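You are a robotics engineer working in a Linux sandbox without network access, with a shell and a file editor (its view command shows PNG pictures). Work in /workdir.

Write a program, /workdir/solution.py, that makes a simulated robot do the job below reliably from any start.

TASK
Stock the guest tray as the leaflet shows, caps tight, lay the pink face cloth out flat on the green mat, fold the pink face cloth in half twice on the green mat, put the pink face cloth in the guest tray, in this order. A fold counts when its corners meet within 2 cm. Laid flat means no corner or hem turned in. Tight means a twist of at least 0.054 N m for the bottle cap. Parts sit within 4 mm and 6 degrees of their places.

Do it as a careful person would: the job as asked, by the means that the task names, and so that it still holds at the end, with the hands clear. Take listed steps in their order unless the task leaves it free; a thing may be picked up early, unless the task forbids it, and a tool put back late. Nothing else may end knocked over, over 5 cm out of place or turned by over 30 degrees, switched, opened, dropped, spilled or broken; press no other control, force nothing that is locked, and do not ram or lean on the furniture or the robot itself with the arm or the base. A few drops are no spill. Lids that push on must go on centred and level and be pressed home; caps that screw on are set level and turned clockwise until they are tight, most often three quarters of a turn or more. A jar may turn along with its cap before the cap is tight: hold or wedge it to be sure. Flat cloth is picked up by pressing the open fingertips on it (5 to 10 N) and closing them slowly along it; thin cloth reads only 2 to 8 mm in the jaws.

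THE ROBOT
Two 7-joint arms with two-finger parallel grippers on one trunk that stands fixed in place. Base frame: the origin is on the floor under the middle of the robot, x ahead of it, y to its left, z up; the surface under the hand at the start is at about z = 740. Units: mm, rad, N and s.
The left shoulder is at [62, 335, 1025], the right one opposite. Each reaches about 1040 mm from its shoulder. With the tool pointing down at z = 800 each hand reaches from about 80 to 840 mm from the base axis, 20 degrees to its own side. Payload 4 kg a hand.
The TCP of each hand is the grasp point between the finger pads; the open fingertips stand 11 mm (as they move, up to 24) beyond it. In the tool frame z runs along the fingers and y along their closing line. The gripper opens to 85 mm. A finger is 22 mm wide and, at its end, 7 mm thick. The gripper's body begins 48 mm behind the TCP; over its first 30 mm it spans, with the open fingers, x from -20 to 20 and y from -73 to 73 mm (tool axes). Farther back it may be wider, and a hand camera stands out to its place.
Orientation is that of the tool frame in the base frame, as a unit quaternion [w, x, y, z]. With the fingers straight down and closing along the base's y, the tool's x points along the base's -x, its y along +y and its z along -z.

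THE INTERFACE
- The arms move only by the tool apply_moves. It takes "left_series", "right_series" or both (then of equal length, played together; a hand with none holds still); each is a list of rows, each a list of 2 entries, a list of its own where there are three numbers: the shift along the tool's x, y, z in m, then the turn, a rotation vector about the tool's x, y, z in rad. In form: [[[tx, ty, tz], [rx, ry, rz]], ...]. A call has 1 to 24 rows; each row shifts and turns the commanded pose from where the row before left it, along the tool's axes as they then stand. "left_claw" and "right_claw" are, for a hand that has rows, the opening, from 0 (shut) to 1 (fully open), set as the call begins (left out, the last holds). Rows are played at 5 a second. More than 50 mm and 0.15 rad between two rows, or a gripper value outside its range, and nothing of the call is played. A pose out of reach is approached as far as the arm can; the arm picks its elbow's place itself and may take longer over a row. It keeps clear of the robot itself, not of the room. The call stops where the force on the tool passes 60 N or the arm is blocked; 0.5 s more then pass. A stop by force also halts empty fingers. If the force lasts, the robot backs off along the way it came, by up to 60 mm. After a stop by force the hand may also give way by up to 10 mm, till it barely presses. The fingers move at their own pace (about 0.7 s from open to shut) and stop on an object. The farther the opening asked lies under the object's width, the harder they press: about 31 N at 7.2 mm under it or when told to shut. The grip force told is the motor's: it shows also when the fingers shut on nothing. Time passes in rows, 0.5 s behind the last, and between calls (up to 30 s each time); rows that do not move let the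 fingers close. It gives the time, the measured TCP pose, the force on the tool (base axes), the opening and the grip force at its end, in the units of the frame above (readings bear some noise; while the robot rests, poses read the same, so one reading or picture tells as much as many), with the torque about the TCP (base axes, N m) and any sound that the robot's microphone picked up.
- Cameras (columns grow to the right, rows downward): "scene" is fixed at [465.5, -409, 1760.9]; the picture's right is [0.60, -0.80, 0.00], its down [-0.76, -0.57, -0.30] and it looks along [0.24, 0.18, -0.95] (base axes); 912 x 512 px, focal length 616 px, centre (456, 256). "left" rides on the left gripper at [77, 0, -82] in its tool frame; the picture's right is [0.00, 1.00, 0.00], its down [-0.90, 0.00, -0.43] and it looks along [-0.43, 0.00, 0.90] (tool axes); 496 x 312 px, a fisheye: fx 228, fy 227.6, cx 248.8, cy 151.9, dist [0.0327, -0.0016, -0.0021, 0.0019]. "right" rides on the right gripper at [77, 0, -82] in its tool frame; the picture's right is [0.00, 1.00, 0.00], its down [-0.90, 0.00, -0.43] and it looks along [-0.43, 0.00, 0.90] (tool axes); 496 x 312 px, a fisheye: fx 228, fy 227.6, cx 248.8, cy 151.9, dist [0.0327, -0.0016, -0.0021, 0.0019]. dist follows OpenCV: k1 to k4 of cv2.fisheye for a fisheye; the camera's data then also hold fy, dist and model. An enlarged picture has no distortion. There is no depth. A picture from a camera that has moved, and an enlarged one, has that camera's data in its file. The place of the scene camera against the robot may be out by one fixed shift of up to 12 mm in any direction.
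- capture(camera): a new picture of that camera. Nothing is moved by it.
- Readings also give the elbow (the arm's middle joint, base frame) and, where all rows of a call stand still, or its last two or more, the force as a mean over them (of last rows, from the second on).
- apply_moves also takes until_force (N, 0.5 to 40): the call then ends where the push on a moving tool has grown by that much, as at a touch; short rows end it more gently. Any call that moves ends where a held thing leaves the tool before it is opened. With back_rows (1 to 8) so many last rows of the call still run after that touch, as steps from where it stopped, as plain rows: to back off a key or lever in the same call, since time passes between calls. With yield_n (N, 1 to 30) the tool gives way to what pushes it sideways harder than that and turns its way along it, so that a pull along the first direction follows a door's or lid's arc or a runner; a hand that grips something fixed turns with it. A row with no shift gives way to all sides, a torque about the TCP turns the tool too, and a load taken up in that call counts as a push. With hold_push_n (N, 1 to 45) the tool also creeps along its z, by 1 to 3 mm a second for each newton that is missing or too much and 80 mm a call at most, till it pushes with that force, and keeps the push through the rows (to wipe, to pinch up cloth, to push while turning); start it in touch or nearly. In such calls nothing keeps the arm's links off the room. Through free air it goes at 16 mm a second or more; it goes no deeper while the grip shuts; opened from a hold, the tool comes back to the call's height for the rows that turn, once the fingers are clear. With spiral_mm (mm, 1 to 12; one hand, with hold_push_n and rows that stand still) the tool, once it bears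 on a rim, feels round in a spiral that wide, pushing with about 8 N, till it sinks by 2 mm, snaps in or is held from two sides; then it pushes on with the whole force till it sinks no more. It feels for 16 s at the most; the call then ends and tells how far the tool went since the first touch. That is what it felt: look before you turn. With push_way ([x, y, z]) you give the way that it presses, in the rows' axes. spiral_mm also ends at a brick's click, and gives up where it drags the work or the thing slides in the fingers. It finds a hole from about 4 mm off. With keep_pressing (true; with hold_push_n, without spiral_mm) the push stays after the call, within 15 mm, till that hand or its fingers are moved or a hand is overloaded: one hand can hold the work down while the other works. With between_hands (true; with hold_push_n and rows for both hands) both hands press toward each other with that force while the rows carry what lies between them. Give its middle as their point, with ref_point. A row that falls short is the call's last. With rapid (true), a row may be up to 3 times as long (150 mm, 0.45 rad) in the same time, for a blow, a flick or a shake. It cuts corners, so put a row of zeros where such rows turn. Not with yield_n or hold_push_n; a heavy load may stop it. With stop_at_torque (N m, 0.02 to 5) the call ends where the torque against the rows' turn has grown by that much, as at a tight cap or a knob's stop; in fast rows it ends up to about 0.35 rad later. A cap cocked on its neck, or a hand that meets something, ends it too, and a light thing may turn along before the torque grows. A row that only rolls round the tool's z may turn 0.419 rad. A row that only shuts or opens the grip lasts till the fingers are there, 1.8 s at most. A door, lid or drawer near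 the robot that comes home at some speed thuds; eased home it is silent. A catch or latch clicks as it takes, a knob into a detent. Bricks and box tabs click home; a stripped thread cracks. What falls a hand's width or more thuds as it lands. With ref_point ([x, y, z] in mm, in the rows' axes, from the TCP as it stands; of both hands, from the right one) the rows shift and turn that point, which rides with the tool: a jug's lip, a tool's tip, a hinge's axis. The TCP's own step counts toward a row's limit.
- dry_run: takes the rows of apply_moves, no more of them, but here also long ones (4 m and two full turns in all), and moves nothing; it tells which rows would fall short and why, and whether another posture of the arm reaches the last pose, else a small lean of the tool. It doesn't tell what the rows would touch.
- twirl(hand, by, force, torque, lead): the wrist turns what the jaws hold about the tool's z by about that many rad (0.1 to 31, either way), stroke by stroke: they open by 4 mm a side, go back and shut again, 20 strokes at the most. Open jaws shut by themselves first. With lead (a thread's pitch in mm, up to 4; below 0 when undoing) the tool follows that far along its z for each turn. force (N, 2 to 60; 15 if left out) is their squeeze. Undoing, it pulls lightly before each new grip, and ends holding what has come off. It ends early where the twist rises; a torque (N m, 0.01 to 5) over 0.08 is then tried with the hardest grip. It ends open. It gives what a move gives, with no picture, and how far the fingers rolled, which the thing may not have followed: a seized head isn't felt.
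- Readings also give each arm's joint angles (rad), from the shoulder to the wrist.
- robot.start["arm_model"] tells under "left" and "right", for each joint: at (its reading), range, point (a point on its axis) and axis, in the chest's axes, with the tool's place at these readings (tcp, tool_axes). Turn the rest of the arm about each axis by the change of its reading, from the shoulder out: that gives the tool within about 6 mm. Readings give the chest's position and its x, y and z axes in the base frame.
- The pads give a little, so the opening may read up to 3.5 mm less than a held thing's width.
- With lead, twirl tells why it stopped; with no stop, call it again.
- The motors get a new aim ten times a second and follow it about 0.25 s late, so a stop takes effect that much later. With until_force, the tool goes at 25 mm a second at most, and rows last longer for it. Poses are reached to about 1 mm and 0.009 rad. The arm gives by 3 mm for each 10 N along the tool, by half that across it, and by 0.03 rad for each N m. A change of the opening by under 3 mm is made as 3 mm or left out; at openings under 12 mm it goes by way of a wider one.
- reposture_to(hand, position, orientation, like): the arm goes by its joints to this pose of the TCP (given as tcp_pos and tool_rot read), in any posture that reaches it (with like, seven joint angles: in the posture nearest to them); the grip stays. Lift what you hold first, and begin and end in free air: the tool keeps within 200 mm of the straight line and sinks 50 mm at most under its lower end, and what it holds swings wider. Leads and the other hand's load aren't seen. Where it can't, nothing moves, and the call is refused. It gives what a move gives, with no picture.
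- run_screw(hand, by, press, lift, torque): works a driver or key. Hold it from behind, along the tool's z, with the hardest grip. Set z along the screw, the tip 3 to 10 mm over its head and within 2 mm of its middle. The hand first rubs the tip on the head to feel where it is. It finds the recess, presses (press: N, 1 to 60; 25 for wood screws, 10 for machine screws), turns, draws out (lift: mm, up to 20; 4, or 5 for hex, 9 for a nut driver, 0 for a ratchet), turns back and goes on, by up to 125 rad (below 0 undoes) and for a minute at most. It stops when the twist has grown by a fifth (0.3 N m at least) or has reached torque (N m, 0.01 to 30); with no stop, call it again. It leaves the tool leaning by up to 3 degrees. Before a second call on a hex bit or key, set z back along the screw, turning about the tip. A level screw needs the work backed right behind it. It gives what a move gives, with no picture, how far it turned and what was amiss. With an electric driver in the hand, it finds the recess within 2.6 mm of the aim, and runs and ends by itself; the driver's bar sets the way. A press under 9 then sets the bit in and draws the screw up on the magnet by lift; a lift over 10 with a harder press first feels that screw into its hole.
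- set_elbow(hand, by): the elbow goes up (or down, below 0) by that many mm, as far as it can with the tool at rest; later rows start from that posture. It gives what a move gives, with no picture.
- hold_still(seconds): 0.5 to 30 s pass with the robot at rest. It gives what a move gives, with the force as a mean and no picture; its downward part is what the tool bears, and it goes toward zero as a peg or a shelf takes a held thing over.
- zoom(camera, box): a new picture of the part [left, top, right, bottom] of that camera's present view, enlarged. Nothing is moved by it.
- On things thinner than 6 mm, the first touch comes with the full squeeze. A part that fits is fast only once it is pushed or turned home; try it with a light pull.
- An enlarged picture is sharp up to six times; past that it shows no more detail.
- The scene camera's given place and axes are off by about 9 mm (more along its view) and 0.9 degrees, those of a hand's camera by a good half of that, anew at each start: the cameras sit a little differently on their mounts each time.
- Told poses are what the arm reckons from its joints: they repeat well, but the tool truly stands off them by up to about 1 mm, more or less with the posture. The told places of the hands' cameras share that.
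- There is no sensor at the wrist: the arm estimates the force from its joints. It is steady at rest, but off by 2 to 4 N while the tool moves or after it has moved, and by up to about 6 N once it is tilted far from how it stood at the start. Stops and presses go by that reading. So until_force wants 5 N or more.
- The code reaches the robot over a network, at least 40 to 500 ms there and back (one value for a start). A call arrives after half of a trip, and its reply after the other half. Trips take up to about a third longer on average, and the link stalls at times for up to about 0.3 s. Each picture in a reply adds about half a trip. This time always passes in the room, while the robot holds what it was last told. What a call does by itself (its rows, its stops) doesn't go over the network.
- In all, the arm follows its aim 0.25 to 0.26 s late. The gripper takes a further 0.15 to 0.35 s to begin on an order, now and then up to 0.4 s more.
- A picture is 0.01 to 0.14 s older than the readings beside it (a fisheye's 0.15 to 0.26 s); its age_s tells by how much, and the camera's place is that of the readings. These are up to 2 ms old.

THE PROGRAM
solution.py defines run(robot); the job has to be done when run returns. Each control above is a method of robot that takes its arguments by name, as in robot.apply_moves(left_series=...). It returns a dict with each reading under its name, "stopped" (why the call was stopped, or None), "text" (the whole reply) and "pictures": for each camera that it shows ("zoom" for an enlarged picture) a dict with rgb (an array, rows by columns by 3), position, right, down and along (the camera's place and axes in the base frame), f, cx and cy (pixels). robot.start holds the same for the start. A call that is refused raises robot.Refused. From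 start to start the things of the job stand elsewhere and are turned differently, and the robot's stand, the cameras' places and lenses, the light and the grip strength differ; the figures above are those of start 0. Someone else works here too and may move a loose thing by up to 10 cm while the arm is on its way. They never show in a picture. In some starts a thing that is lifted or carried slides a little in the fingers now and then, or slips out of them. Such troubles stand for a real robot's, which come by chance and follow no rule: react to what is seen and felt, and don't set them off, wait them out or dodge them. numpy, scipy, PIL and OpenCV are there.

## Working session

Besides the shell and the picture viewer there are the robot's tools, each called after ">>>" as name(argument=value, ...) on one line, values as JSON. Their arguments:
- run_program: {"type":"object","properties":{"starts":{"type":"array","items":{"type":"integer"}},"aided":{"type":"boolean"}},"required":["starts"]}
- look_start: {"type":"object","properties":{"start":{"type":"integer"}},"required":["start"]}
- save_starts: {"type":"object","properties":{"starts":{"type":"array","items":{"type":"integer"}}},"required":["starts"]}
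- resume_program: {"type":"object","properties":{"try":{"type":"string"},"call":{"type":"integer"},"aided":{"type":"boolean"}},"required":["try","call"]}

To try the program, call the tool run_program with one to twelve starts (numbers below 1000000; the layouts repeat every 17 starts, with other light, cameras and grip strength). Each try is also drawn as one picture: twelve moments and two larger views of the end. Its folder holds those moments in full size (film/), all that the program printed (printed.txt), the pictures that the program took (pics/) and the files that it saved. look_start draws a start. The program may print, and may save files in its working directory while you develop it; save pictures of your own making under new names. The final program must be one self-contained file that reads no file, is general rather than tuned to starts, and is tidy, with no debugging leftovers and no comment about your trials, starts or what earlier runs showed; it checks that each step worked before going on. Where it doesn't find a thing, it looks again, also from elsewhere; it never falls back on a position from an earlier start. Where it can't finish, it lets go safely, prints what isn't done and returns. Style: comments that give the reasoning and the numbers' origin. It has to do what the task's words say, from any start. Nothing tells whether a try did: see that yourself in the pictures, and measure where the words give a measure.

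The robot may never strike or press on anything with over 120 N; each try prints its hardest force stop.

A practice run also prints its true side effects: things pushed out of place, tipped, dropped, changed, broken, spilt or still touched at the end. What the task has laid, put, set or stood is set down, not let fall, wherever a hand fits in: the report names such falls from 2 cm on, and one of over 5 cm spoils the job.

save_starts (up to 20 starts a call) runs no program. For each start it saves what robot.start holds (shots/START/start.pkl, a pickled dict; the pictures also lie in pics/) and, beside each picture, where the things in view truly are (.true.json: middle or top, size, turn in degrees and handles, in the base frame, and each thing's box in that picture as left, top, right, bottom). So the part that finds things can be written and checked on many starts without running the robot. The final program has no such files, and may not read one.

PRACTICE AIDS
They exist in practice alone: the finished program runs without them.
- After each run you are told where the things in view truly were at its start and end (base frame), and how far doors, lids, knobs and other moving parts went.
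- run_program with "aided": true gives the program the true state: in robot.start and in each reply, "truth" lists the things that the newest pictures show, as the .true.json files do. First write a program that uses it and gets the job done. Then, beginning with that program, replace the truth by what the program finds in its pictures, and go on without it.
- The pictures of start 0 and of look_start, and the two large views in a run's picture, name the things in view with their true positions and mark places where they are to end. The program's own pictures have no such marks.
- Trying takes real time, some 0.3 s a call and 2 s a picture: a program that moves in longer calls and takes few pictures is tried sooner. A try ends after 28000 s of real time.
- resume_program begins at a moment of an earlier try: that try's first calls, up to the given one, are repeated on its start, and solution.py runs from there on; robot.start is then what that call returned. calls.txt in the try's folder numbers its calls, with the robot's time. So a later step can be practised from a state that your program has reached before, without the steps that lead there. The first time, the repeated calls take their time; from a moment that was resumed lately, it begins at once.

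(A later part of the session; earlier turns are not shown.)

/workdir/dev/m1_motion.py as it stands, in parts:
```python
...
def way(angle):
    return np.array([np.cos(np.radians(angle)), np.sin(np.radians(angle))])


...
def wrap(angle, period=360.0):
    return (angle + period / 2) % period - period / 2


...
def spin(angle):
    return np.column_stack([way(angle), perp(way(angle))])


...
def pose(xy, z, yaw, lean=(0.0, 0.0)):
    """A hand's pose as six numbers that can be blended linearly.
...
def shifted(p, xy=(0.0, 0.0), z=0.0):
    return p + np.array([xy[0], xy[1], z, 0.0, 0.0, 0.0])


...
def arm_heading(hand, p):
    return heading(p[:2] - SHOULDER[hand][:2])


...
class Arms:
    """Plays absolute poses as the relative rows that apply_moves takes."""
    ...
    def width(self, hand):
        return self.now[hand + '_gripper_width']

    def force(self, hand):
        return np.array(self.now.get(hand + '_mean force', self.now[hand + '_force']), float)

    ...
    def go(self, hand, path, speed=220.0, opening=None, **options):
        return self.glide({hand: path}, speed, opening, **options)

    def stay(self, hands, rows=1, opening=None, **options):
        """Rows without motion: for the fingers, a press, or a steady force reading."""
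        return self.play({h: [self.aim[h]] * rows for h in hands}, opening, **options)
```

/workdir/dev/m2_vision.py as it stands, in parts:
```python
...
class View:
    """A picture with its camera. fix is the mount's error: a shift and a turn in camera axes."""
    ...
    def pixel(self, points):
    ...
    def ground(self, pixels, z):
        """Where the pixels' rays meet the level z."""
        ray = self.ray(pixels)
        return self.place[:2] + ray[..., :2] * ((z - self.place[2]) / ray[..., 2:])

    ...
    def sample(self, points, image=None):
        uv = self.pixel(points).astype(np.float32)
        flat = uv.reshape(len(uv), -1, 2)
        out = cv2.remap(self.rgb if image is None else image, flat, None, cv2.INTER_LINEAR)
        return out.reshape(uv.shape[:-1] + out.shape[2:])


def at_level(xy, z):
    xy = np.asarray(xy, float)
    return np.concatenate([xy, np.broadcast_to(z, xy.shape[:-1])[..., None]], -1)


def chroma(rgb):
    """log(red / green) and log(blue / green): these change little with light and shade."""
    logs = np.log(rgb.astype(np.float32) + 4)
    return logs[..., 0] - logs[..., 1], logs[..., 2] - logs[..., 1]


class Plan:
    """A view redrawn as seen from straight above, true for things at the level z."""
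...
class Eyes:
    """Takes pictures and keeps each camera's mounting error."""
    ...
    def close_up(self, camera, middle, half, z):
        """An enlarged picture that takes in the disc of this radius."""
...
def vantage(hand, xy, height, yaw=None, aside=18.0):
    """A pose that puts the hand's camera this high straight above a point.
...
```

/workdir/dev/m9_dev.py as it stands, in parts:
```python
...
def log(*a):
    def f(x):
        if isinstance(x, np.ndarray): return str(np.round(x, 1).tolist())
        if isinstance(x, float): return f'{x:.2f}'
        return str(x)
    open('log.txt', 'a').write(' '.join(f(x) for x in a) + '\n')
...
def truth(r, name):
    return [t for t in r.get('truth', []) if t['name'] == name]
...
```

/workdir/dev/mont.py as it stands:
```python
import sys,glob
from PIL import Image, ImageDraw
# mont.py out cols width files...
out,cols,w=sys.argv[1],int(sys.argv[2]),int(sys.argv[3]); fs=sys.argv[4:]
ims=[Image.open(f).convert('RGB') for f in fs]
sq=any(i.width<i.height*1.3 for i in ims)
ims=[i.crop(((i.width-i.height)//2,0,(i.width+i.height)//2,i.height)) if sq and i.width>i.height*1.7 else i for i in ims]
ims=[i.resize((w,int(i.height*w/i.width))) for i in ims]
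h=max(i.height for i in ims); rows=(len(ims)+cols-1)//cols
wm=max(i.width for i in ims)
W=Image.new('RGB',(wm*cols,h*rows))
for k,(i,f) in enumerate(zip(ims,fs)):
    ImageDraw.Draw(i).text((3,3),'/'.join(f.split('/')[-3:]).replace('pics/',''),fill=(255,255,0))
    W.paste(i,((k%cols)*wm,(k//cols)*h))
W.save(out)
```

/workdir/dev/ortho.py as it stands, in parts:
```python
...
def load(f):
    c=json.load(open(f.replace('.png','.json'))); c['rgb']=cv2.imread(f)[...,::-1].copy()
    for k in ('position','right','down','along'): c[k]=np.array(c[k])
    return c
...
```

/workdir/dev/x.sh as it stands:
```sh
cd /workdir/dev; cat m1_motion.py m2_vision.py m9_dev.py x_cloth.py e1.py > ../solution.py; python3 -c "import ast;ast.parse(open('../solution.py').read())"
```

View /tmp/a.png

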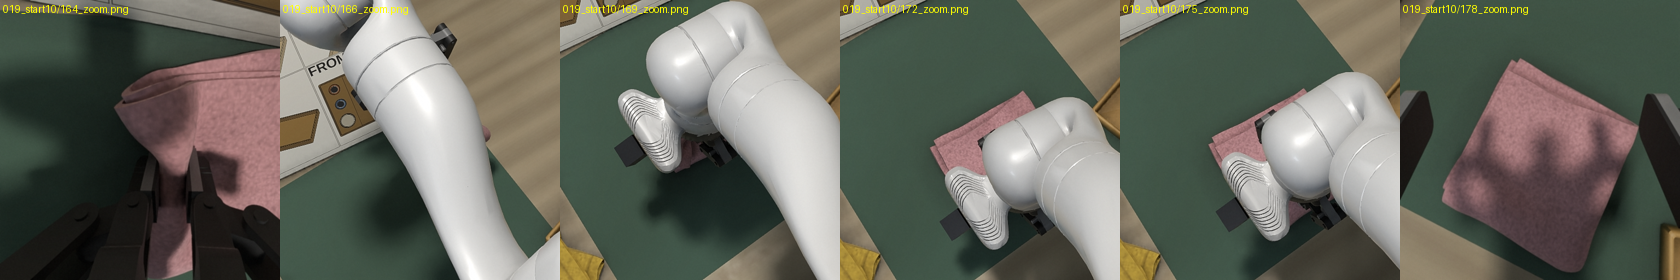

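```bash
cd /workdir; python3 - <<'E'
import pickle,numpy as np
for i in range(17):
    s=pickle.load(open(f'shots/{i}/start.pkl','rb'))
    print(i,np.round(s['left_tcp_pos']).astype(int),np.round(s['right_tcp_pos']).astype(int),np.round(s['right_elbow']).astype(int),np.round(s['right_tool_rot'],2),s['left_joint angles'][6],s['right_joint angles'][6],np.round(s['pictures']['scene']['position']).astype(int),np.round(s['chest position']))
E
cat > /tmp/v.py <<'E'
import sys; sys.path.insert(0,'/workdir/dev')
from ortho import *
import glob
f=sorted(glob.glob('/workdir/runs/013_start10/pics/*zoom.png'))
print(f)
E
python3 /tmp/v.py | cut -c1-100; python3 dev/mont.py /tmp/a.png 4 400 shots/{0,5,11,14}/pics/000_right.png shots/{0,5,11,14}/pics/000_left.png
```

```text
0 [459  24 983] [ 433 -452  985] [ 205 -275 1416] [ 0. -0.  1.  0.] 2.37 -2.456 [ 466 -409 1761] [  -0.   -0. 1025.]
1 [ 539  -72 1045] [ 274 -370 1060] [  35 -170 1413] [0. 0. 1. 0.] 2.464 -2.426 [ 446  580 1361] [   0.    0. 1025.]
2 [ 376   -2 1084] [ 362 -491 1055] [  99 -338 1444] [0. 0. 1. 0.] 2.346 -2.592 [ 442  354 1480] [   0.   -0. 1025.]
3 [ 376  -20 1018] [ 370 -519 1072] [ 119 -340 1441] [0. 0. 1. 0.] 2.265 -2.501 [ 392  554 1385] [   0.    0. 1025.]
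4 [ 453  -80 1074] [ 267 -374 1064] [  33 -167 1412] [0. 0. 1. 0.] 2.396 -2.396 [ 348  421 1554] [  -0.    0. 1025.]
5 [536 -89 993] [ 437 -561 1087] [ 198 -357 1421] [0. 0. 1. 0.] 2.445 -2.416 [ 330  440 1432] [   0.   -0. 1025.]
6 [ 543  -31 1061] [ 278 -366 1076] [  79 -122 1390] [ 0.  0.  1. -0.] 2.447 -2.234 [ 391 -466 1787] [  -0.    0. 1025.]
7 [ 451  -86 1036] [ 326 -504 1016] [  85 -342 1445] [-0.  0.  1.  0.] 2.391 -2.529 [ 452  347 1541] [  -0.   -0. 1025.]
8 [ 376  -21 1000] [ 374 -503 1024] [ 129 -337 1440] [0. 0. 1. 0.] 2.258 -2.524 [ 328   81 1741] [   0.   -0. 1025.]
9 [537 -83 994] [ 476 -472 1087] [ 218 -294 1413] [0. 0. 1. 0.] 2.344 -2.517 [ 365  621 1730] [   0.    0. 1025.]
10 [373 -52 992] [ 385 -495  987] [ 154 -333 1435] [0. 0. 1. 0.] 2.234 -2.51 [ 291   -2 1744] [   0.   -0. 1025.]
11 [ 376   -3 1013] [ 520 -543  991] [ 299 -331 1371] [0. 0. 1. 0.] 2.222 -2.358 [ 414  257 1513] [   0.    0. 1025.]
12 [ 375  -32 1084] [ 255 -382 1055] [  32 -166 1411] [0. 0. 1. 0.] 2.286 -2.353 [ 446  493 1445] [  -0.   -0. 1025.]
13 [377  -9 997] [ 416 -494 1087] [ 154 -324 1435] [0. 0. 1. 0.] 2.299 -2.546 [ 216 -166 1758] [  -0.    0. 1025.]
14 [ 453  -79 1051] [ 266 -375 1087] [  32 -165 1411] [ 0.  0.  1. -0.] 2.4 -2.391 [ 317  399 1544] [  -0.   -0. 1025.]
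15 [ 452  -84 1087] [ 398 -552  993] [ 180 -363 1427] [ 0. -0.  1.  0.] 2.363 -2.4 [  -3  203 1350] [  -0.    0. 1025.]
16 [375 -33 992] [ 441 -480 1087] [ 179 -309 1428] [0. 0. 1. 0.] 2.159 -2.545 [ 434  506 1340] [  -0.   -0. 1025.]
['/workdir/runs/013_start10/pics/080_zoom.png', '/workdir/runs/013_start10/pics/087_zoom.png', '/wor
```

View /tmp/a.png

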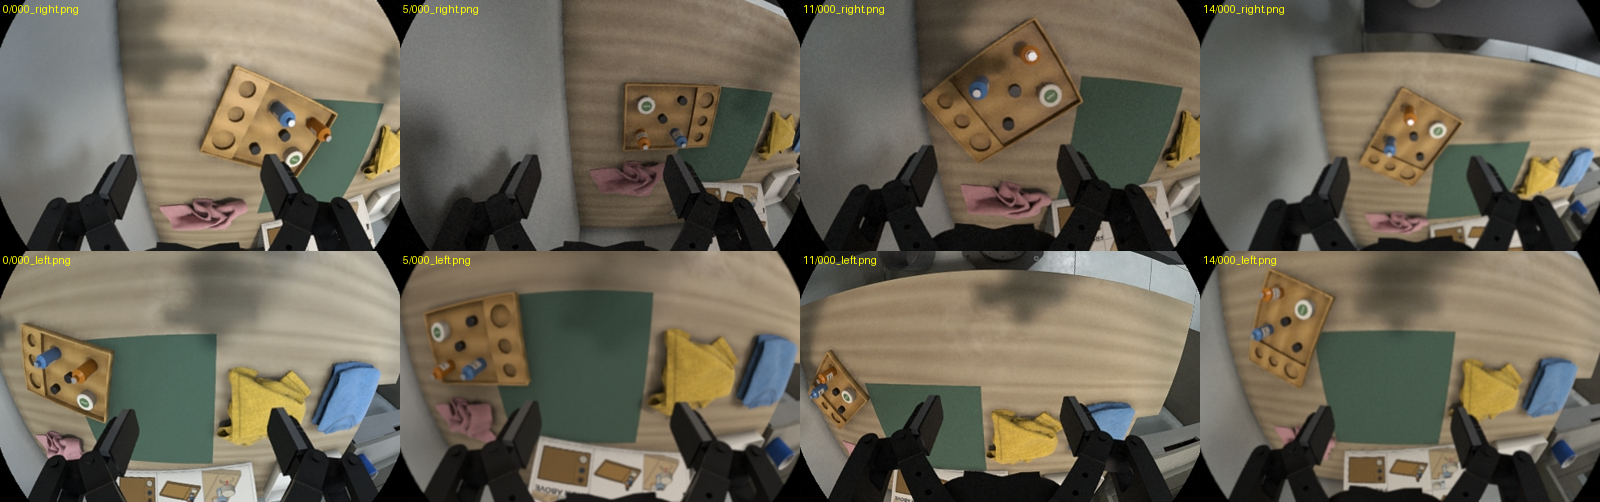

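```bash
cd /workdir/dev; cat > e1.py <<'E'
def run(robot):
    a=Arms(robot); e=Eyes(a)
    t=truth(robot.start,'guest tray')[0]; c=np.array(t['centre'][:2]); yaw=t['yaw']
    log('aim',a.aim['left'],a.aim['right'])
    h='right'
    for y,z in ((-180,960),(-90,900),(0,960),(90,900)):
        y=np.clip(y,arm_heading(h,c)-165,200)
        a.go(h,pose(c,z,y),opening=85); a.stay([h])
        e.close_up(h,c,170,750); log(a.now['right_elbow'])
    wells=c-92*way(yaw)
    y=wrap(yaw,180)
    a.go(h,pose(wells-50*way(y),835,y)); a.stay([h]); e.close_up(h,wells,90,755)
    # the rim: pinch the middle of the end away from the wells
    rim=c+128*way(yaw); y=wrap(yaw+90,180)
    p=pose(rim,748,y)
    a.go(h,[shifted(a.aim[h],z=50),shifted(p,z=130)],opening=22)
    log(a.go(h,p,80))
    a.stay([h],2,opening=0); log('rim',a.width(h),a.force(h))
    e.close_up(h,rim,60,755)
    log(a.go(h,shifted(a.aim[h],(-70,0)),40,until_force=25),a.force(h))
    a.stay([h],2,opening=22)
    a.go(h,shifted(a.aim[h],z=200))
    a.go(h,vantage(h,(850,-150),330,10),opening=85)
    e.close_up(h,np.array([880,-150]),200,850)
E
bash x.sh && echo ok
```

```text
ok
```

>>> run_program(starts=[0,11,22], aided=true)

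```text
start 0: the program ran to its end; ended at 36 s after 25 calls; force stops 0; side effects: none; picture: runs/020_start0/film.png
truly, at the start (base frame, mm): guest tray middle [530.0, -300.0, 750.0], turned 70.0 degrees; little shampoo bottle middle [514.0, -206.0, 780.0], turned 70.0 degrees; little lotion bottle middle [481.0, -299.0, 780.0], turned 70.0 degrees; round soap middle [595.0, -240.0, 757.0], turned 70.0 degrees; bottle cap middle [539.0, -273.0, 753.0], turned 70.0 degrees; bottle cap middle [570.0, -335.0, 753.0], turned 70.0 degrees; pink face cloth middle [792.0, -425.0, 761.0], its own corners [[814.0, -353.0, 744.0], [739.0, -418.0, 743.0], [773.0, -565.0, 743.0], [892.0, -370.0, 744.0]], 33% lying open; green mat top [640.0, -115.0, 740.0], turned -90.0 degrees; guest tray inside top [541.0, -268.0, 745.0], turned 70.0 degrees; yellow t-shirt middle [624.0, 154.0, 763.0], its own corners (two of the hem, then the upper outer ends) [[535.0, 135.0, 742.0], [605.0, 76.0, 755.0], [679.0, 67.0, 751.0], [589.0, 256.0, 741.0]], the middle of its top edge [731.0, 122.0, 754.0], 24% lying open
truly, at the end (base frame, mm): guest tray middle [461.0, -299.0, 750.0], turned 71.0 degrees; little shampoo bottle middle [445.0, -206.0, 780.0], turned 71.0 degrees; little lotion bottle middle [412.0, -299.0, 780.0], turned 71.0 degrees; round soap middle [525.0, -239.0, 757.0], turned 71.0 degrees; bottle cap middle [470.0, -273.0, 753.0], turned 71.0 degrees; bottle cap middle [502.0, -335.0, 753.0], turned 71.0 degrees; pink face cloth middle [792.0, -425.0, 761.0], its own corners [[814.0, -353.0, 744.0], [739.0, -418.0, 743.0], [773.0, -565.0, 743.0], [892.0, -370.0, 744.0]], 33% lying open; green mat top [640.0, -115.0, 740.0], turned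 -90.0 degrees; guest tray inside top [472.0, -268.0, 745.0], turned 71.0 degrees; guest tray leaflet middle [942.0, -33.0, 873.0], turned -82.0 degrees; yellow t-shirt middle [624.0, 154.0, 763.0], its own corners (two of the hem, then the upper outer ends) [[535.0, 135.0, 742.0], [605.0, 76.0, 755.0], [679.0, 67.0, 751.0], [589.0, 256.0, 741.0]], the middle of its top edge [731.0, 122.0, 754.0], 24% lying open

start 11: the program ran to its end; ended at 39 s after 25 calls; force stops 0; side effects: none; picture: runs/020_start11/film.png
truly, at the start (base frame, mm): guest tray middle [555.0, -536.0, 750.0], turned 124.0 degrees; little shampoo bottle middle [470.0, -494.0, 780.0], turned 124.0 degrees; little lotion bottle middle [526.0, -575.0, 780.0], turned 124.0 degrees; round soap middle [545.0, -449.0, 757.0], turned 124.0 degrees; bottle cap middle [539.0, -513.0, 753.0], turned 124.0 degrees; bottle cap middle [607.0, -524.0, 753.0], turned 124.0 degrees; pink face cloth middle [838.0, -513.0, 762.0], its own corners [[884.0, -456.0, 745.0], [790.0, -488.0, 743.0], [785.0, -643.0, 743.0], [941.0, -484.0, 744.0]], 33% lying open; green mat top [690.0, -215.0, 740.0], turned -90.0 degrees; guest tray inside top [536.0, -509.0, 745.0], turned 124.0 degrees; yellow t-shirt middle [674.0, 54.0, 763.0], its own corners (two of the hem, then the upper outer ends) [[585.0, 35.0, 742.0], [655.0, -24.0, 755.0], [729.0, -33.0, 751.0], [639.0, 156.0, 741.0]], the middle of its top edge [781.0, 22.0, 754.0], 24% lying open
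truly, at the end (base frame, mm): guest tray middle [485.0, -535.0, 750.0], turned 125.0 degrees; little shampoo bottle middle [400.0, -494.0, 780.0], turned 125.0 degrees; little lotion bottle middle [456.0, -575.0, 780.0], turned 125.0 degrees; round soap middle [474.0, -448.0, 757.0], turned 125.0 degrees; bottle cap middle [469.0, -512.0, 753.0], turned 125.0 degrees; bottle cap middle [538.0, -523.0, 753.0], turned 125.0 degrees; pink face cloth middle [838.0, -513.0, 762.0], its own corners [[884.0, -456.0, 745.0], [790.0, -488.0, 743.0], [785.0, -643.0, 743.0], [941.0, -484.0, 744.0]], 33% lying open; green mat top [690.0, -215.0, 740.0], turned -90.0 degrees; guest tray inside top [466.0, -508.0, 745.0], turned 125.0 degrees; guest tray leaflet middle [943.0, -184.0, 873.0], turned -87.0 degrees; yellow t-shirt middle [674.0, 54.0, 763.0], its own corners (two of the hem, then the upper outer ends) [[585.0, 35.0, 742.0], [655.0, -24.0, 755.0], [729.0, -33.0, 751.0], [639.0, 156.0, 741.0]], the middle of its top edge [781.0, 22.0, 754.0], 24% lying open

start 22: the program ran to its end; ended at 53 s after 25 calls; force stops 0; side effects: none; picture: runs/020_start22/film.png
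truly, at the start (base frame, mm): guest tray middle [552.0, -374.0, 750.0], turned -89.0 degrees; little shampoo bottle middle [600.0, -455.0, 780.0], turned -89.0 degrees; little lotion bottle middle [597.0, -356.0, 780.0], turned -89.0 degrees; round soap middle [512.0, -452.0, 757.0], turned -89.0 degrees; bottle cap middle [552.0, -402.0, 753.0], turned -89.0 degrees; bottle cap middle [501.0, -355.0, 753.0], turned -89.0 degrees; pink face cloth middle [756.0, -453.0, 760.0], its own corners [[775.0, -377.0, 747.0], [700.0, -442.0, 743.0], [732.0, -596.0, 743.0], [850.0, -390.0, 744.0]], 35% lying open; green mat top [640.0, -165.0, 740.0], turned -90.0 degrees; guest tray inside top [552.0, -407.0, 745.0], turned -89.0 degrees; yellow t-shirt middle [624.0, 104.0, 763.0], its own corners (two of the hem, then the upper outer ends) [[535.0, 85.0, 742.0], [605.0, 26.0, 755.0], [679.0, 17.0, 751.0], [589.0, 206.0, 741.0]], the middle of its top edge [731.0, 72.0, 754.0], 24% lying open
truly, at the end (base frame, mm): guest tray middle [485.0, -374.0, 750.0], turned -90.0 degrees; little shampoo bottle middle [531.0, -457.0, 780.0], turned -90.0 degrees; little lotion bottle middle [531.0, -358.0, 780.0], turned -90.0 degrees; round soap middle [444.0, -452.0, 757.0], turned -90.0 degrees; bottle cap middle [485.0, -402.0, 753.0], turned -90.0 degrees; bottle cap middle [436.0, -354.0, 753.0], turned -91.0 degrees; pink face cloth middle [756.0, -453.0, 760.0], its own corners [[775.0, -377.0, 747.0], [700.0, -442.0, 743.0], [732.0, -596.0, 743.0], [850.0, -390.0, 744.0]], 35% lying open; green mat top [640.0, -165.0, 740.0], turned -90.0 degrees; guest tray inside top [485.0, -408.0, 745.0], turned -90.0 degrees; guest tray leaflet middle [932.0, -58.0, 873.0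], turned -101.0 degrees; yellow t-shirt middle [624.0, 104.0, 763.0], its own corners (two of the hem, then the upper outer ends) [[535.0, 85.0, 742.0], [605.0, 26.0, 755.0], [679.0, 17.0, 751.0], [589.0, 206.0, 741.0]], the middle of its top edge [731.0, 72.0, 754.0], 24% lying open
```

```bash
cd /workdir; for d in runs/020*; do grep -v true $d/log.txt | cut -c1-200; done; tail -6 runs/020_start0/trace.txt | cut -c1-200; python3 dev/mont.py /tmp/a.png 7 270 runs/020*/pics/*zoom.png
```

```text
aim [459.4, 24.0, 959.1, -180.0, 0.0, 0.0] [433.4, -452.2, 960.8, -179.9, -0.0, 0.1]
[241.0, -216.9, 1386.9]
[259.9, -256.0, 1386.9]
[237.1, -310.9, 1406.0]
[265.0, -357.9, 1391.1]
None
rim 4.80 [-0.1, 0.8, 1.4]
None [2.2, 0.8, 4.0]
aim [376.0, -3.0, 989.1, -180.0, 0.0, 0.0] [520.4, -543.3, 966.7, -180.0, 0.0, 0.0]
[323.0, -332.0, 1352.9]
[312.0, -382.0, 1358.1]
[273.9, -423.1, 1375.0]
[271.1, -479.9, 1356.1]
None
rim 5.20 [-2.0, -1.5, 2.1]
None [0.8, -0.8, 0.2]
aim [452.9, -79.7, 1007.4, -180.0, 0.0, 0.0] [447.2, -572.3, 1058.6, -180.2, -0.3, 0.0]
[267.1, -279.0, 1387.1]
[281.0, -323.1, 1382.9]
[254.9, -369.0, 1396.1]
[276.1, -429.0, 1371.9]
None
rim 4.80 [0.2, 0.6, -0.0]
None [2.6, 0.1, -0.1]
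[38/24.1] apply r [574.2, -179.3, 747.9, -19.9, -0.2, 0.0] F [-0.1, 1.7, 1.1] Tz 0.19 w 22.4 0.0 E [355, -216, 1303]  
[42/25.7] apply r [574.2, -179.4, 748.1, -19.7, -0.2, 0.0] F [-0.7, 0.1, 2.1] Tz 0.39 w 4.8 29.1 E [355, -216, 1303]  
[52/29.4] apply r [504.3, -179.4, 748.1, -19.6, 0.1, 0.1] F [2.2, 0.8, 4.0] Tz 0.55 w 5.2 29.2 E [320, -215, 1335] {'until_force': 25} 
[55/30.8] apply r [504.3, -179.4, 748.1, -20.1, 0.1, 0.1] F [1.1, 2.7, 2.7] Tz 0.19 w 22.0 0.1 E [320, -214, 1335]  
[58/33.0] apply r [504.1, -179.3, 948.5, -20.1, 0.1, 0.1] F [-0.1, -1.3, 0.2] Tz 0.19 w 22.0 0.1 E [222, -248, 1404]  
[62/35.8] apply r [867.7, -147.6, 940.0, 9.8, 42.7, 7.5] F [1.2, -0.3, 1.6] Tz 0.26 w 85.2 0.1 E [360, -247, 1308]  
```

View /tmp/a.png

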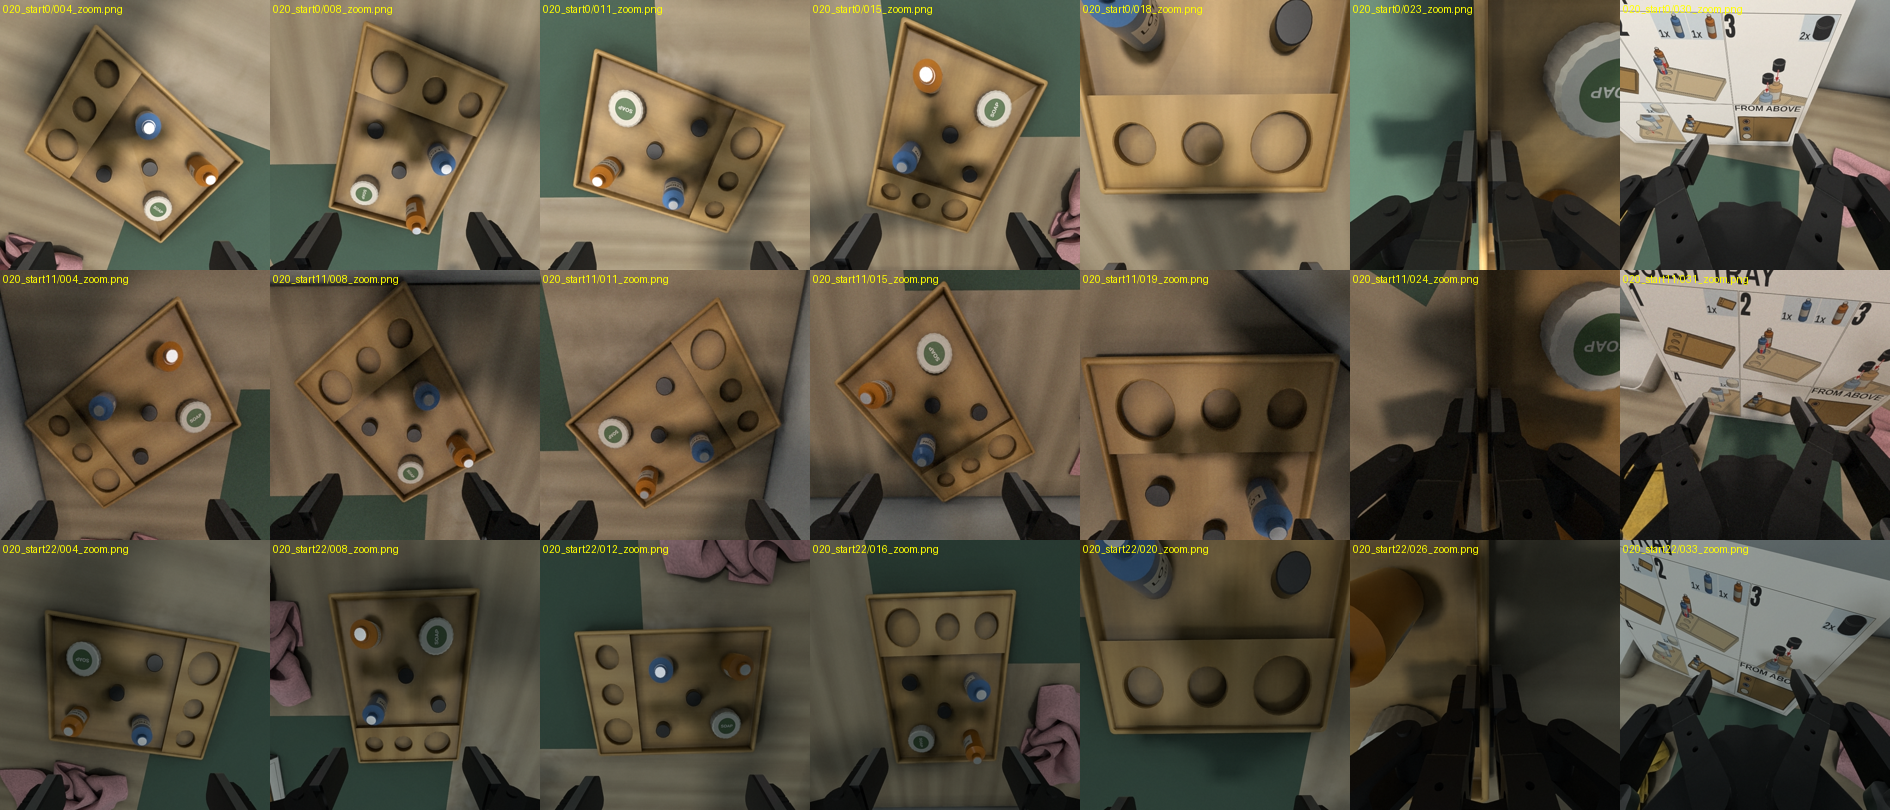

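```bash
cd /workdir/dev; cat > lib.py <<'E'
import sys, json, glob, pickle, os
import numpy as np, cv2
def src(*names):
    return '\n'.join(open('/workdir/dev/'+n).read() for n in names)
def load(f):
    c=json.load(open(f.replace('.png','.json'))); c['rgb']=cv2.imread(f)[...,::-1].copy()
    for k in ('position','right','down','along'): c[k]=np.array(c[k])
    return c
def start_truth(s):
    return json.load(open(f'/workdir/shots/{s%17}/pics/000_scene.true.json'))['things']
def tile(ims,cols,path='/tmp/a.png',size=None):
    ims=[np.clip(i,0,255).astype(np.uint8) for i in ims]
    ims=[np.dstack([i]*3) if i.ndim==2 else i for i in ims]
    if size: ims=[cv2.resize(i,size,interpolation=cv2.INTER_AREA) for i in ims]
    ims+= [ims[0]*0]*(-len(ims)%cols)
    cv2.imwrite(path,np.vstack([np.hstack(ims[k:k+cols]) for k in range(0,len(ims),cols)])[...,::-1])
E
cat > /tmp/v.py <<'E'
import sys; sys.path.insert(0,'/workdir/dev')
from lib import *
exec(src('m1_motion.py','m2_vision.py'))
ims=[]
for s,k in ((0,2),(11,0),(22,2)):
    f=sorted(glob.glob(f'/workdir/runs/020_start{s}/pics/*zoom.png'))
    t=[t for t in start_truth(s) if t['name']=='guest tray'][0]
    v=View(load(f[k]),np.zeros(6))
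    g=np.stack(np.meshgrid(np.arange(-150,150,.5),np.arange(110,-110,-.5)),-1)@spin(t['yaw']).T+t['centre'][:2]
    im=v.sample(at_level(g,760)).astype(np.float32)
    r,b=chroma(cv2.GaussianBlur(im,(0,0),1.5))
    ims+=[im*120/im.mean(),128+b*150+40,128+r*250-40]
tile(ims,3)
E
python3 /tmp/v.py
```

```text
(no output)
```

View /tmp/a.png

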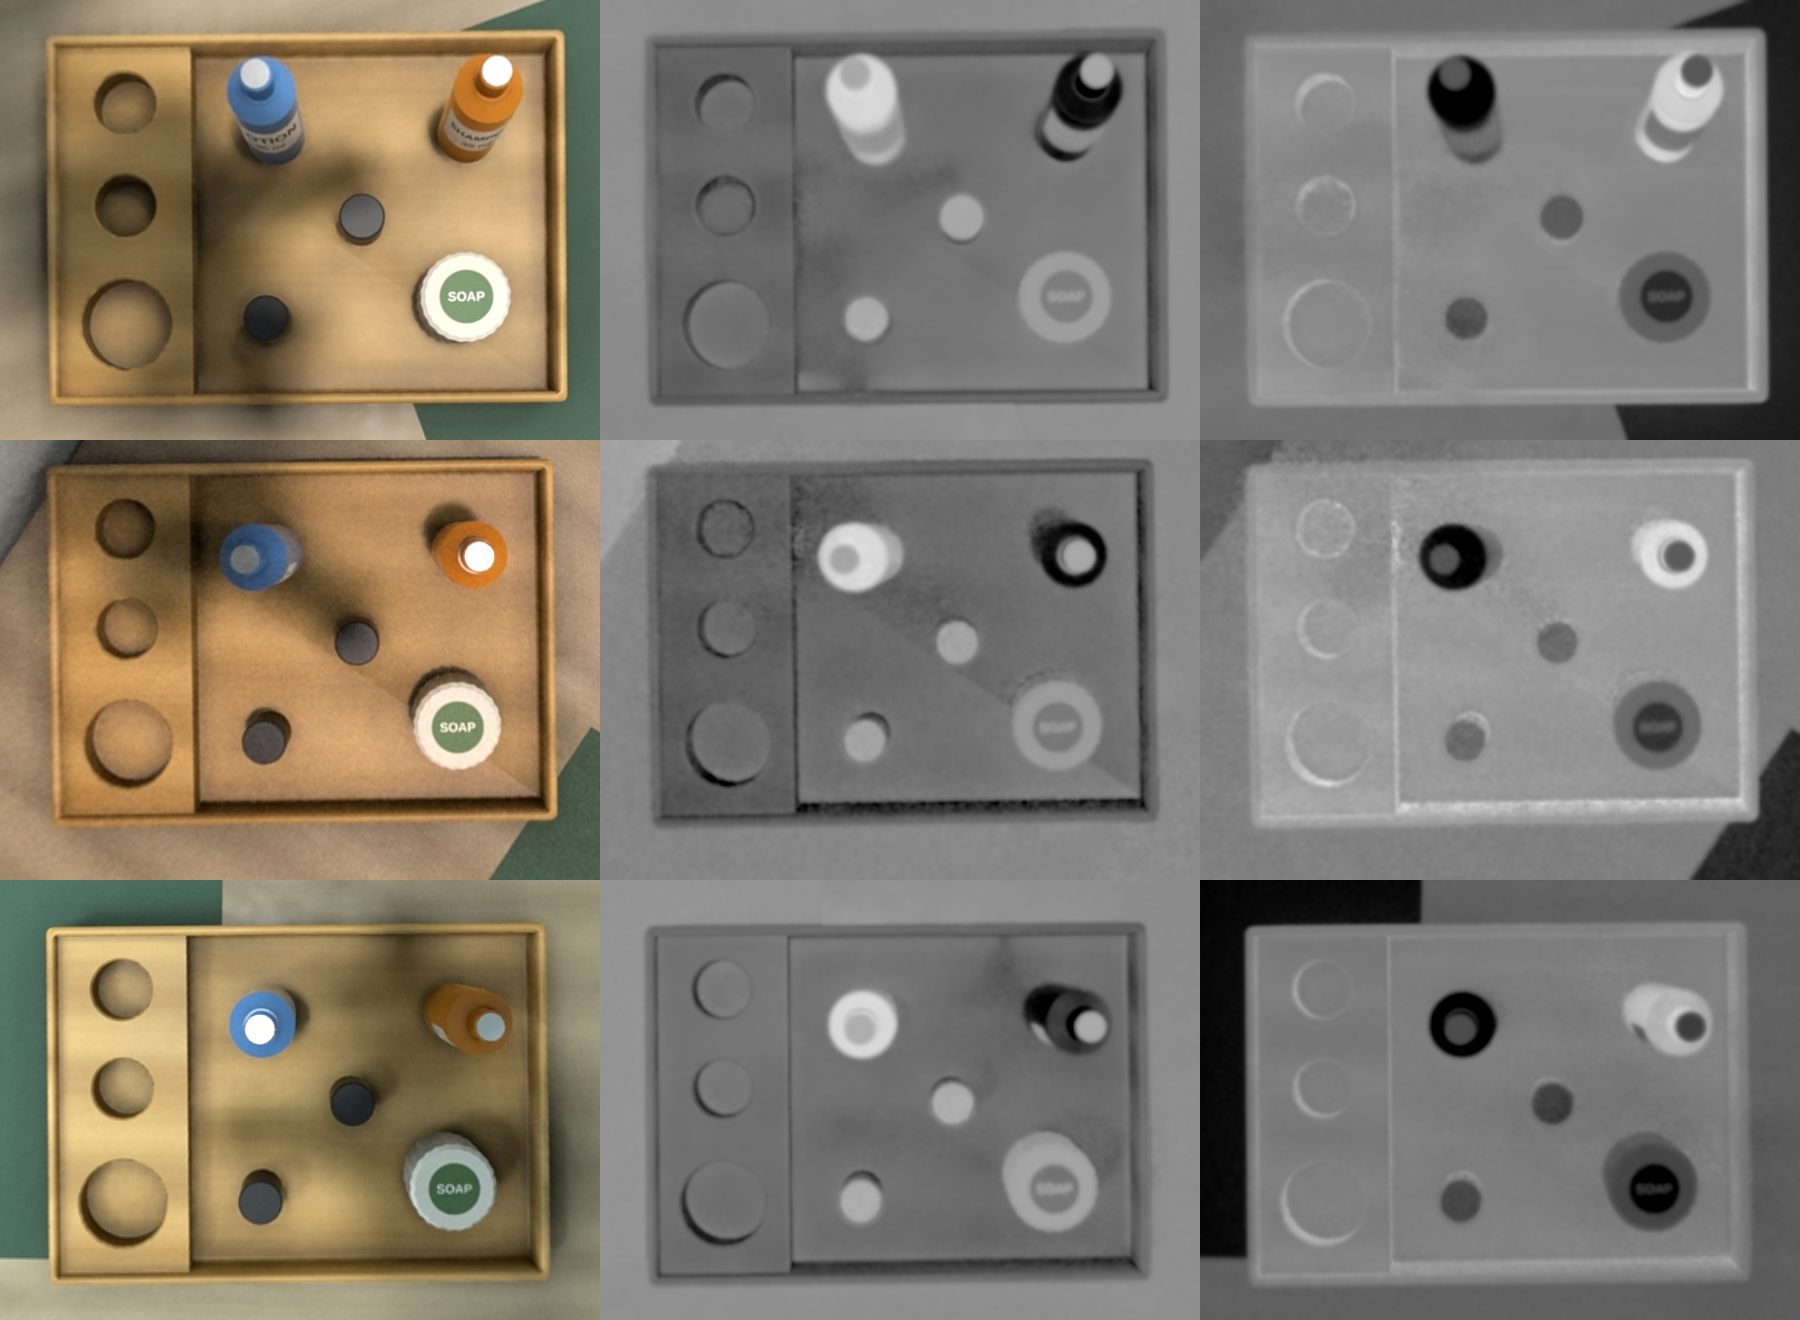

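```bash
cd /workdir/dev; cat > m2b_find.py <<'E'


# ---------------------------------------------------------------- round things

def tones(rgb, blur):
    """Log brightness and the two chromas as channels, weighted so that their edges count alike."""
    smooth = cv2.GaussianBlur(rgb.astype(np.float32), (0, 0), blur)
    red, blue = chroma(smooth)
    return np.dstack([0.5 * np.log(smooth.mean(2) + 4), 1.5 * red, blue])


def rim_score(plan, radius):
    """For each cell, how clear an edge runs round it at this radius, from 0 to 1."""
    tone = tones(plan.rgb, 0.8 / plan.step)
    gy, gx = np.gradient(tone, plan.step, axis=(0, 1))
    total = np.zeros(tone.shape[:2], np.float32)
    angles = np.arange(0, 360, 15)
    for c, s in way(angles).T:
        across = np.linalg.norm(gx * c + gy * s, axis=2)
        along = np.linalg.norm(gy * c - gx * s, axis=2)
        edge = np.clip((across - along) / 0.05, 0, 1).astype(np.float32) * plan.seen
        shift = np.float32([[1, 0, -c * radius / plan.step], [0, 1, -s * radius / plan.step]])
        total += cv2.warpAffine(edge, shift, total.shape[::-1])
    return total / len(angles)


def fit_circle(view, guess, z, radius, slack=2.5):
    """A level circle's middle, from the edge found along 72 spokes, and the share that agree."""
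    spokes = way(np.arange(0, 360, 5)).T
    middle = np.asarray(guess, float)
    for reach in (slack, 1.5):
        radii = radius + np.arange(-reach - 1, reach + 1.01, 0.1)
        strip = view.sample(at_level(middle + spokes[:, None] * radii[:, None], z))
        tone = tones(cv2.GaussianBlur(strip.astype(np.float32), (0, 0), 2.5, sigmaY=0.5), 0.5)
        slope = np.linalg.norm(np.gradient(tone, 0.1, axis=1), axis=2)[:, 10:-10]
        found = middle + spokes * radii[10:-10][slope.argmax(1)][:, None]
        weight = np.clip(slope.max(1) / 0.08, 0, 1)
        fit = least_squares(lambda c: np.append((np.linalg.norm(found - c[:2], axis=1) - c[2]) * weight,
                                                2 * (c[2] - radius)),
                            [*middle, radius], loss='cauchy', f_scale=0.3)
        middle = fit.x[:2]
    miss = np.abs(np.linalg.norm(found - middle, axis=1) - fit.x[2])
    fit_circle.radius = fit.x[2]  #DEV
    return middle, float(np.mean((miss < 0.6) & (weight > 0.3)))
E
cat > /tmp/v.py <<'E'
import sys; sys.path.insert(0,'/workdir/dev')
from lib import *
exec(src('m1_motion.py','m2_vision.py','m2b_find.py'))
F={'sh':((83,46),815,6.5),'lo':((-16,46),815,6.5),'soap':((78,-41),769,13.3),'c1':((28,0),762,11),'c2':((-20,-50),762,11),'w1':((-90,57),757,16),'w2':((-90,7),757,16),'w3':((-90,-53),757,23)}
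for s in (0,11,22):
    fs=sorted(glob.glob(f'/workdir/runs/020_start{s}/pics/*zoom.png'))[:5]
    pics=[load(f) for f in fs]
    t=[t for t in start_truth(s) if t['name']=='guest tray'][0]; Rm=spin(t['yaw']); c=np.array(t['centre'][:2])
    fix=np.zeros(6); P={k:np.array([*(c+Rm@F[k][0]),F[k][1]]) for k in F}
    for it in range(2):
        obs=[]; rad={k:[] for k in F}
        for i,p in enumerate(pics):
            v=View(p,fix)
            for k in F:
                pl=Plan(v,P[k],F[k][2]+14,P[k][2],.5); sc=rim_score(pl,F[k][2])
                j=np.unravel_index(sc.argmax(),sc.shape)
                if sc.max()<.4: continue
                m,q=fit_circle(v,pl.grid[j],P[k][2],F[k][2])
                if q>.5: obs.append((i,k,v.pixel(at_level(m,P[k][2])),q,sc.max())); rad[k].append(fit_circle.radius)
        ks=list(F)
        def res(x):
            vs=[View(p,x[:6]) for p in pics]; Q=dict(zip(ks,x[6:].reshape(-1,3)))
            return np.concatenate([vs[i].ground(px,Q[k][2])-Q[k][:2] for i,k,px,*_ in obs]+[x[:3]/30,x[3:6]/3,[(Q['soap'][2]-769)*3,(Q['c1'][2]-762)*3,(Q['sh'][2]-815)*3]])
        r=least_squares(res,np.concatenate([fix]+[P[k] for k in ks]),loss='soft_l1',f_scale=.5)
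        fix=r.x[:6]; P=dict(zip(ks,r.x[6:].reshape(-1,3)))
    print(s,'fix',fix.round(2),'n',len(obs),'rms',np.sqrt(np.mean(r.fun[:-9]**2)).round(2))
    for k in ks: print('  ',k,((P[k][:2]-c)@Rm).round(1),P[k][2].round(1),np.round(rad[k],1),[round(o[3],2) for o in obs if o[1]==k],[round(float(o[4]),2) for o in obs if o[1]==k])
E
python3 /tmp/v.py
```

```text
0 fix [ 0.88 -0.05  1.08 -0.09  0.27  0.17] n 36 rms 0.23
   sh [82.1 47.5] 815.0 [6.9 7.2 6.9 6.3] [0.67, 0.75, 0.88, 0.9] [1.0, 1.0, 1.0, 1.0]
   lo [-16.5  46.8] 816.3 [6.4 6.3 6.7 6.7] [0.81, 1.0, 0.67, 0.69] [1.0, 1.0, 1.0, 1.0]
   soap [ 78.5 -39.3] 769.0 [12.6 12.6 12.8 12.7] [1.0, 1.0, 1.0, 1.0] [1.0, 1.0, 1.0, 1.0]
   c1 [28.   1.4] 762.0 [10.6 10.9 10.6 10.6] [0.92, 0.93, 1.0, 0.93] [1.0, 1.0, 1.0, 1.0]
   c2 [-19.4 -48.7] 762.4 [11.2 10.7 10.9 10.8 10.9] [0.81, 1.0, 0.93, 0.89, 0.88] [1.0, 1.0, 1.0, 1.0, 1.0]
   w1 [-92.1  60. ] 755.2 [15.5 15.6 15.5 15.6 15.8] [0.89, 0.92, 1.0, 0.97, 0.83] [1.0, 0.97, 0.9, 0.92, 1.0]
   w2 [-91.6   8.2] 756.1 [15.3 15.2 15.2 15.2 15.9] [1.0, 0.92, 1.0, 1.0, 0.82] [1.0, 1.0, 1.0, 1.0, 1.0]
   w3 [-90.9 -51.2] 755.9 [22.5 22.1 22.6 22.6 22.6] [0.76, 0.71, 0.9, 0.97, 0.75] [0.95, 1.0, 0.97, 0.92, 1.0]
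11 fix [ 2.94  8.01 -7.97 -0.16  0.07  0.35] n 38 rms 0.99
   sh [83.5 47.7] 815.0 [6.6 7.2 7.2 7. ] [0.93, 0.88, 0.76, 0.93] [1.0, 1.0, 1.0, 1.0]
   lo [-16.5  47.1] 817.2 [6.4 6.4 6.9 6.6 6.3] [0.96, 1.0, 0.76, 0.86, 0.82] [1.0, 1.0, 1.0, 0.96, 0.79]
   soap [ 79.4 -40.2] 769.0 [12.8 12.7 12.8 12.9] [1.0, 1.0, 1.0, 1.0] [1.0, 1.0, 1.0, 1.0]
   c1 [28.2  0.9] 762.0 [10.7 11.  10.9 10.6 12.2] [0.97, 0.88, 0.9, 0.92, 0.67] [1.0, 1.0, 1.0, 1.0, 0.72]
   c2 [-19.6 -49.9] 763.0 [11.  11.  10.7 10.6 10.8] [0.86, 0.81, 0.96, 0.75, 0.9] [1.0, 1.0, 1.0, 1.0, 1.0]
   w1 [-93.3  60.3] 755.8 [15.5 15.5 15.4 15.5 15.6] [1.0, 0.85, 0.97, 0.92, 0.94] [1.0, 1.0, 1.0, 0.93, 1.0]
   w2 [-92.7   8. ] 755.7 [15.9 15.4 15.5 15.5 15.8] [0.94, 0.71, 0.97, 0.81, 0.71] [0.89, 0.99, 1.0, 0.8, 0.99]
   w3 [-92.1 -52.5] 755.5 [22.9 22.7 22.3 23.  22.9] [0.74, 0.81, 0.99, 0.83, 0.68] [0.85, 0.99, 1.0, 0.9, 1.0]
22 fix [  0.85   2.14 -11.43  -0.06   0.02   0.44] n 36 rms 0.23
   sh [83.1 44.4] 815.0 [7.  6.6 6.6 7. ] [0.89, 0.83, 0.79, 0.65] [1.0, 1.0, 1.0, 1.0]
   lo [-15.8  44.1] 815.2 [6.5 6.5 6.5 6.4] [0.81, 0.86, 1.0, 0.99] [1.0, 1.0, 1.0, 1.0]
   soap [ 79. -43.] 769.0 [12.7 12.7 12.7 12.6] [1.0, 1.0, 1.0, 1.0] [1.0, 1.0, 1.0, 1.0]
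   c1 [28.4 -2. ] 762.0 [11.  11.  10.9 10.9] [0.93, 0.99, 0.99, 0.86] [1.0, 1.0, 1.0, 1.0]
   c2 [-19.4 -52.1] 762.2 [10.7 10.9 11.1 11.  11.2] [0.92, 0.97, 0.9, 0.92, 1.0] [1.0, 1.0, 1.0, 1.0, 1.0]
   w1 [-91.9  57.4] 754.2 [15.3 15.5 15.9 15.6 15.9] [0.94, 0.83, 0.9, 0.74, 0.89] [0.96, 0.92, 0.99, 1.0, 1.0]
   w2 [-91.4   5.5] 754.6 [15.5 15.5 15.8 15.6 15.5] [0.94, 0.83, 0.96, 0.85, 0.62] [0.98, 0.91, 0.97, 1.0, 1.0]
   w3 [-91.4 -54.4] 754.4 [22.6 22.7 22.9 23.  22.8] [0.71, 0.92, 1.0, 0.92, 0.82] [0.97, 0.88, 0.93, 1.0, 1.0]
```

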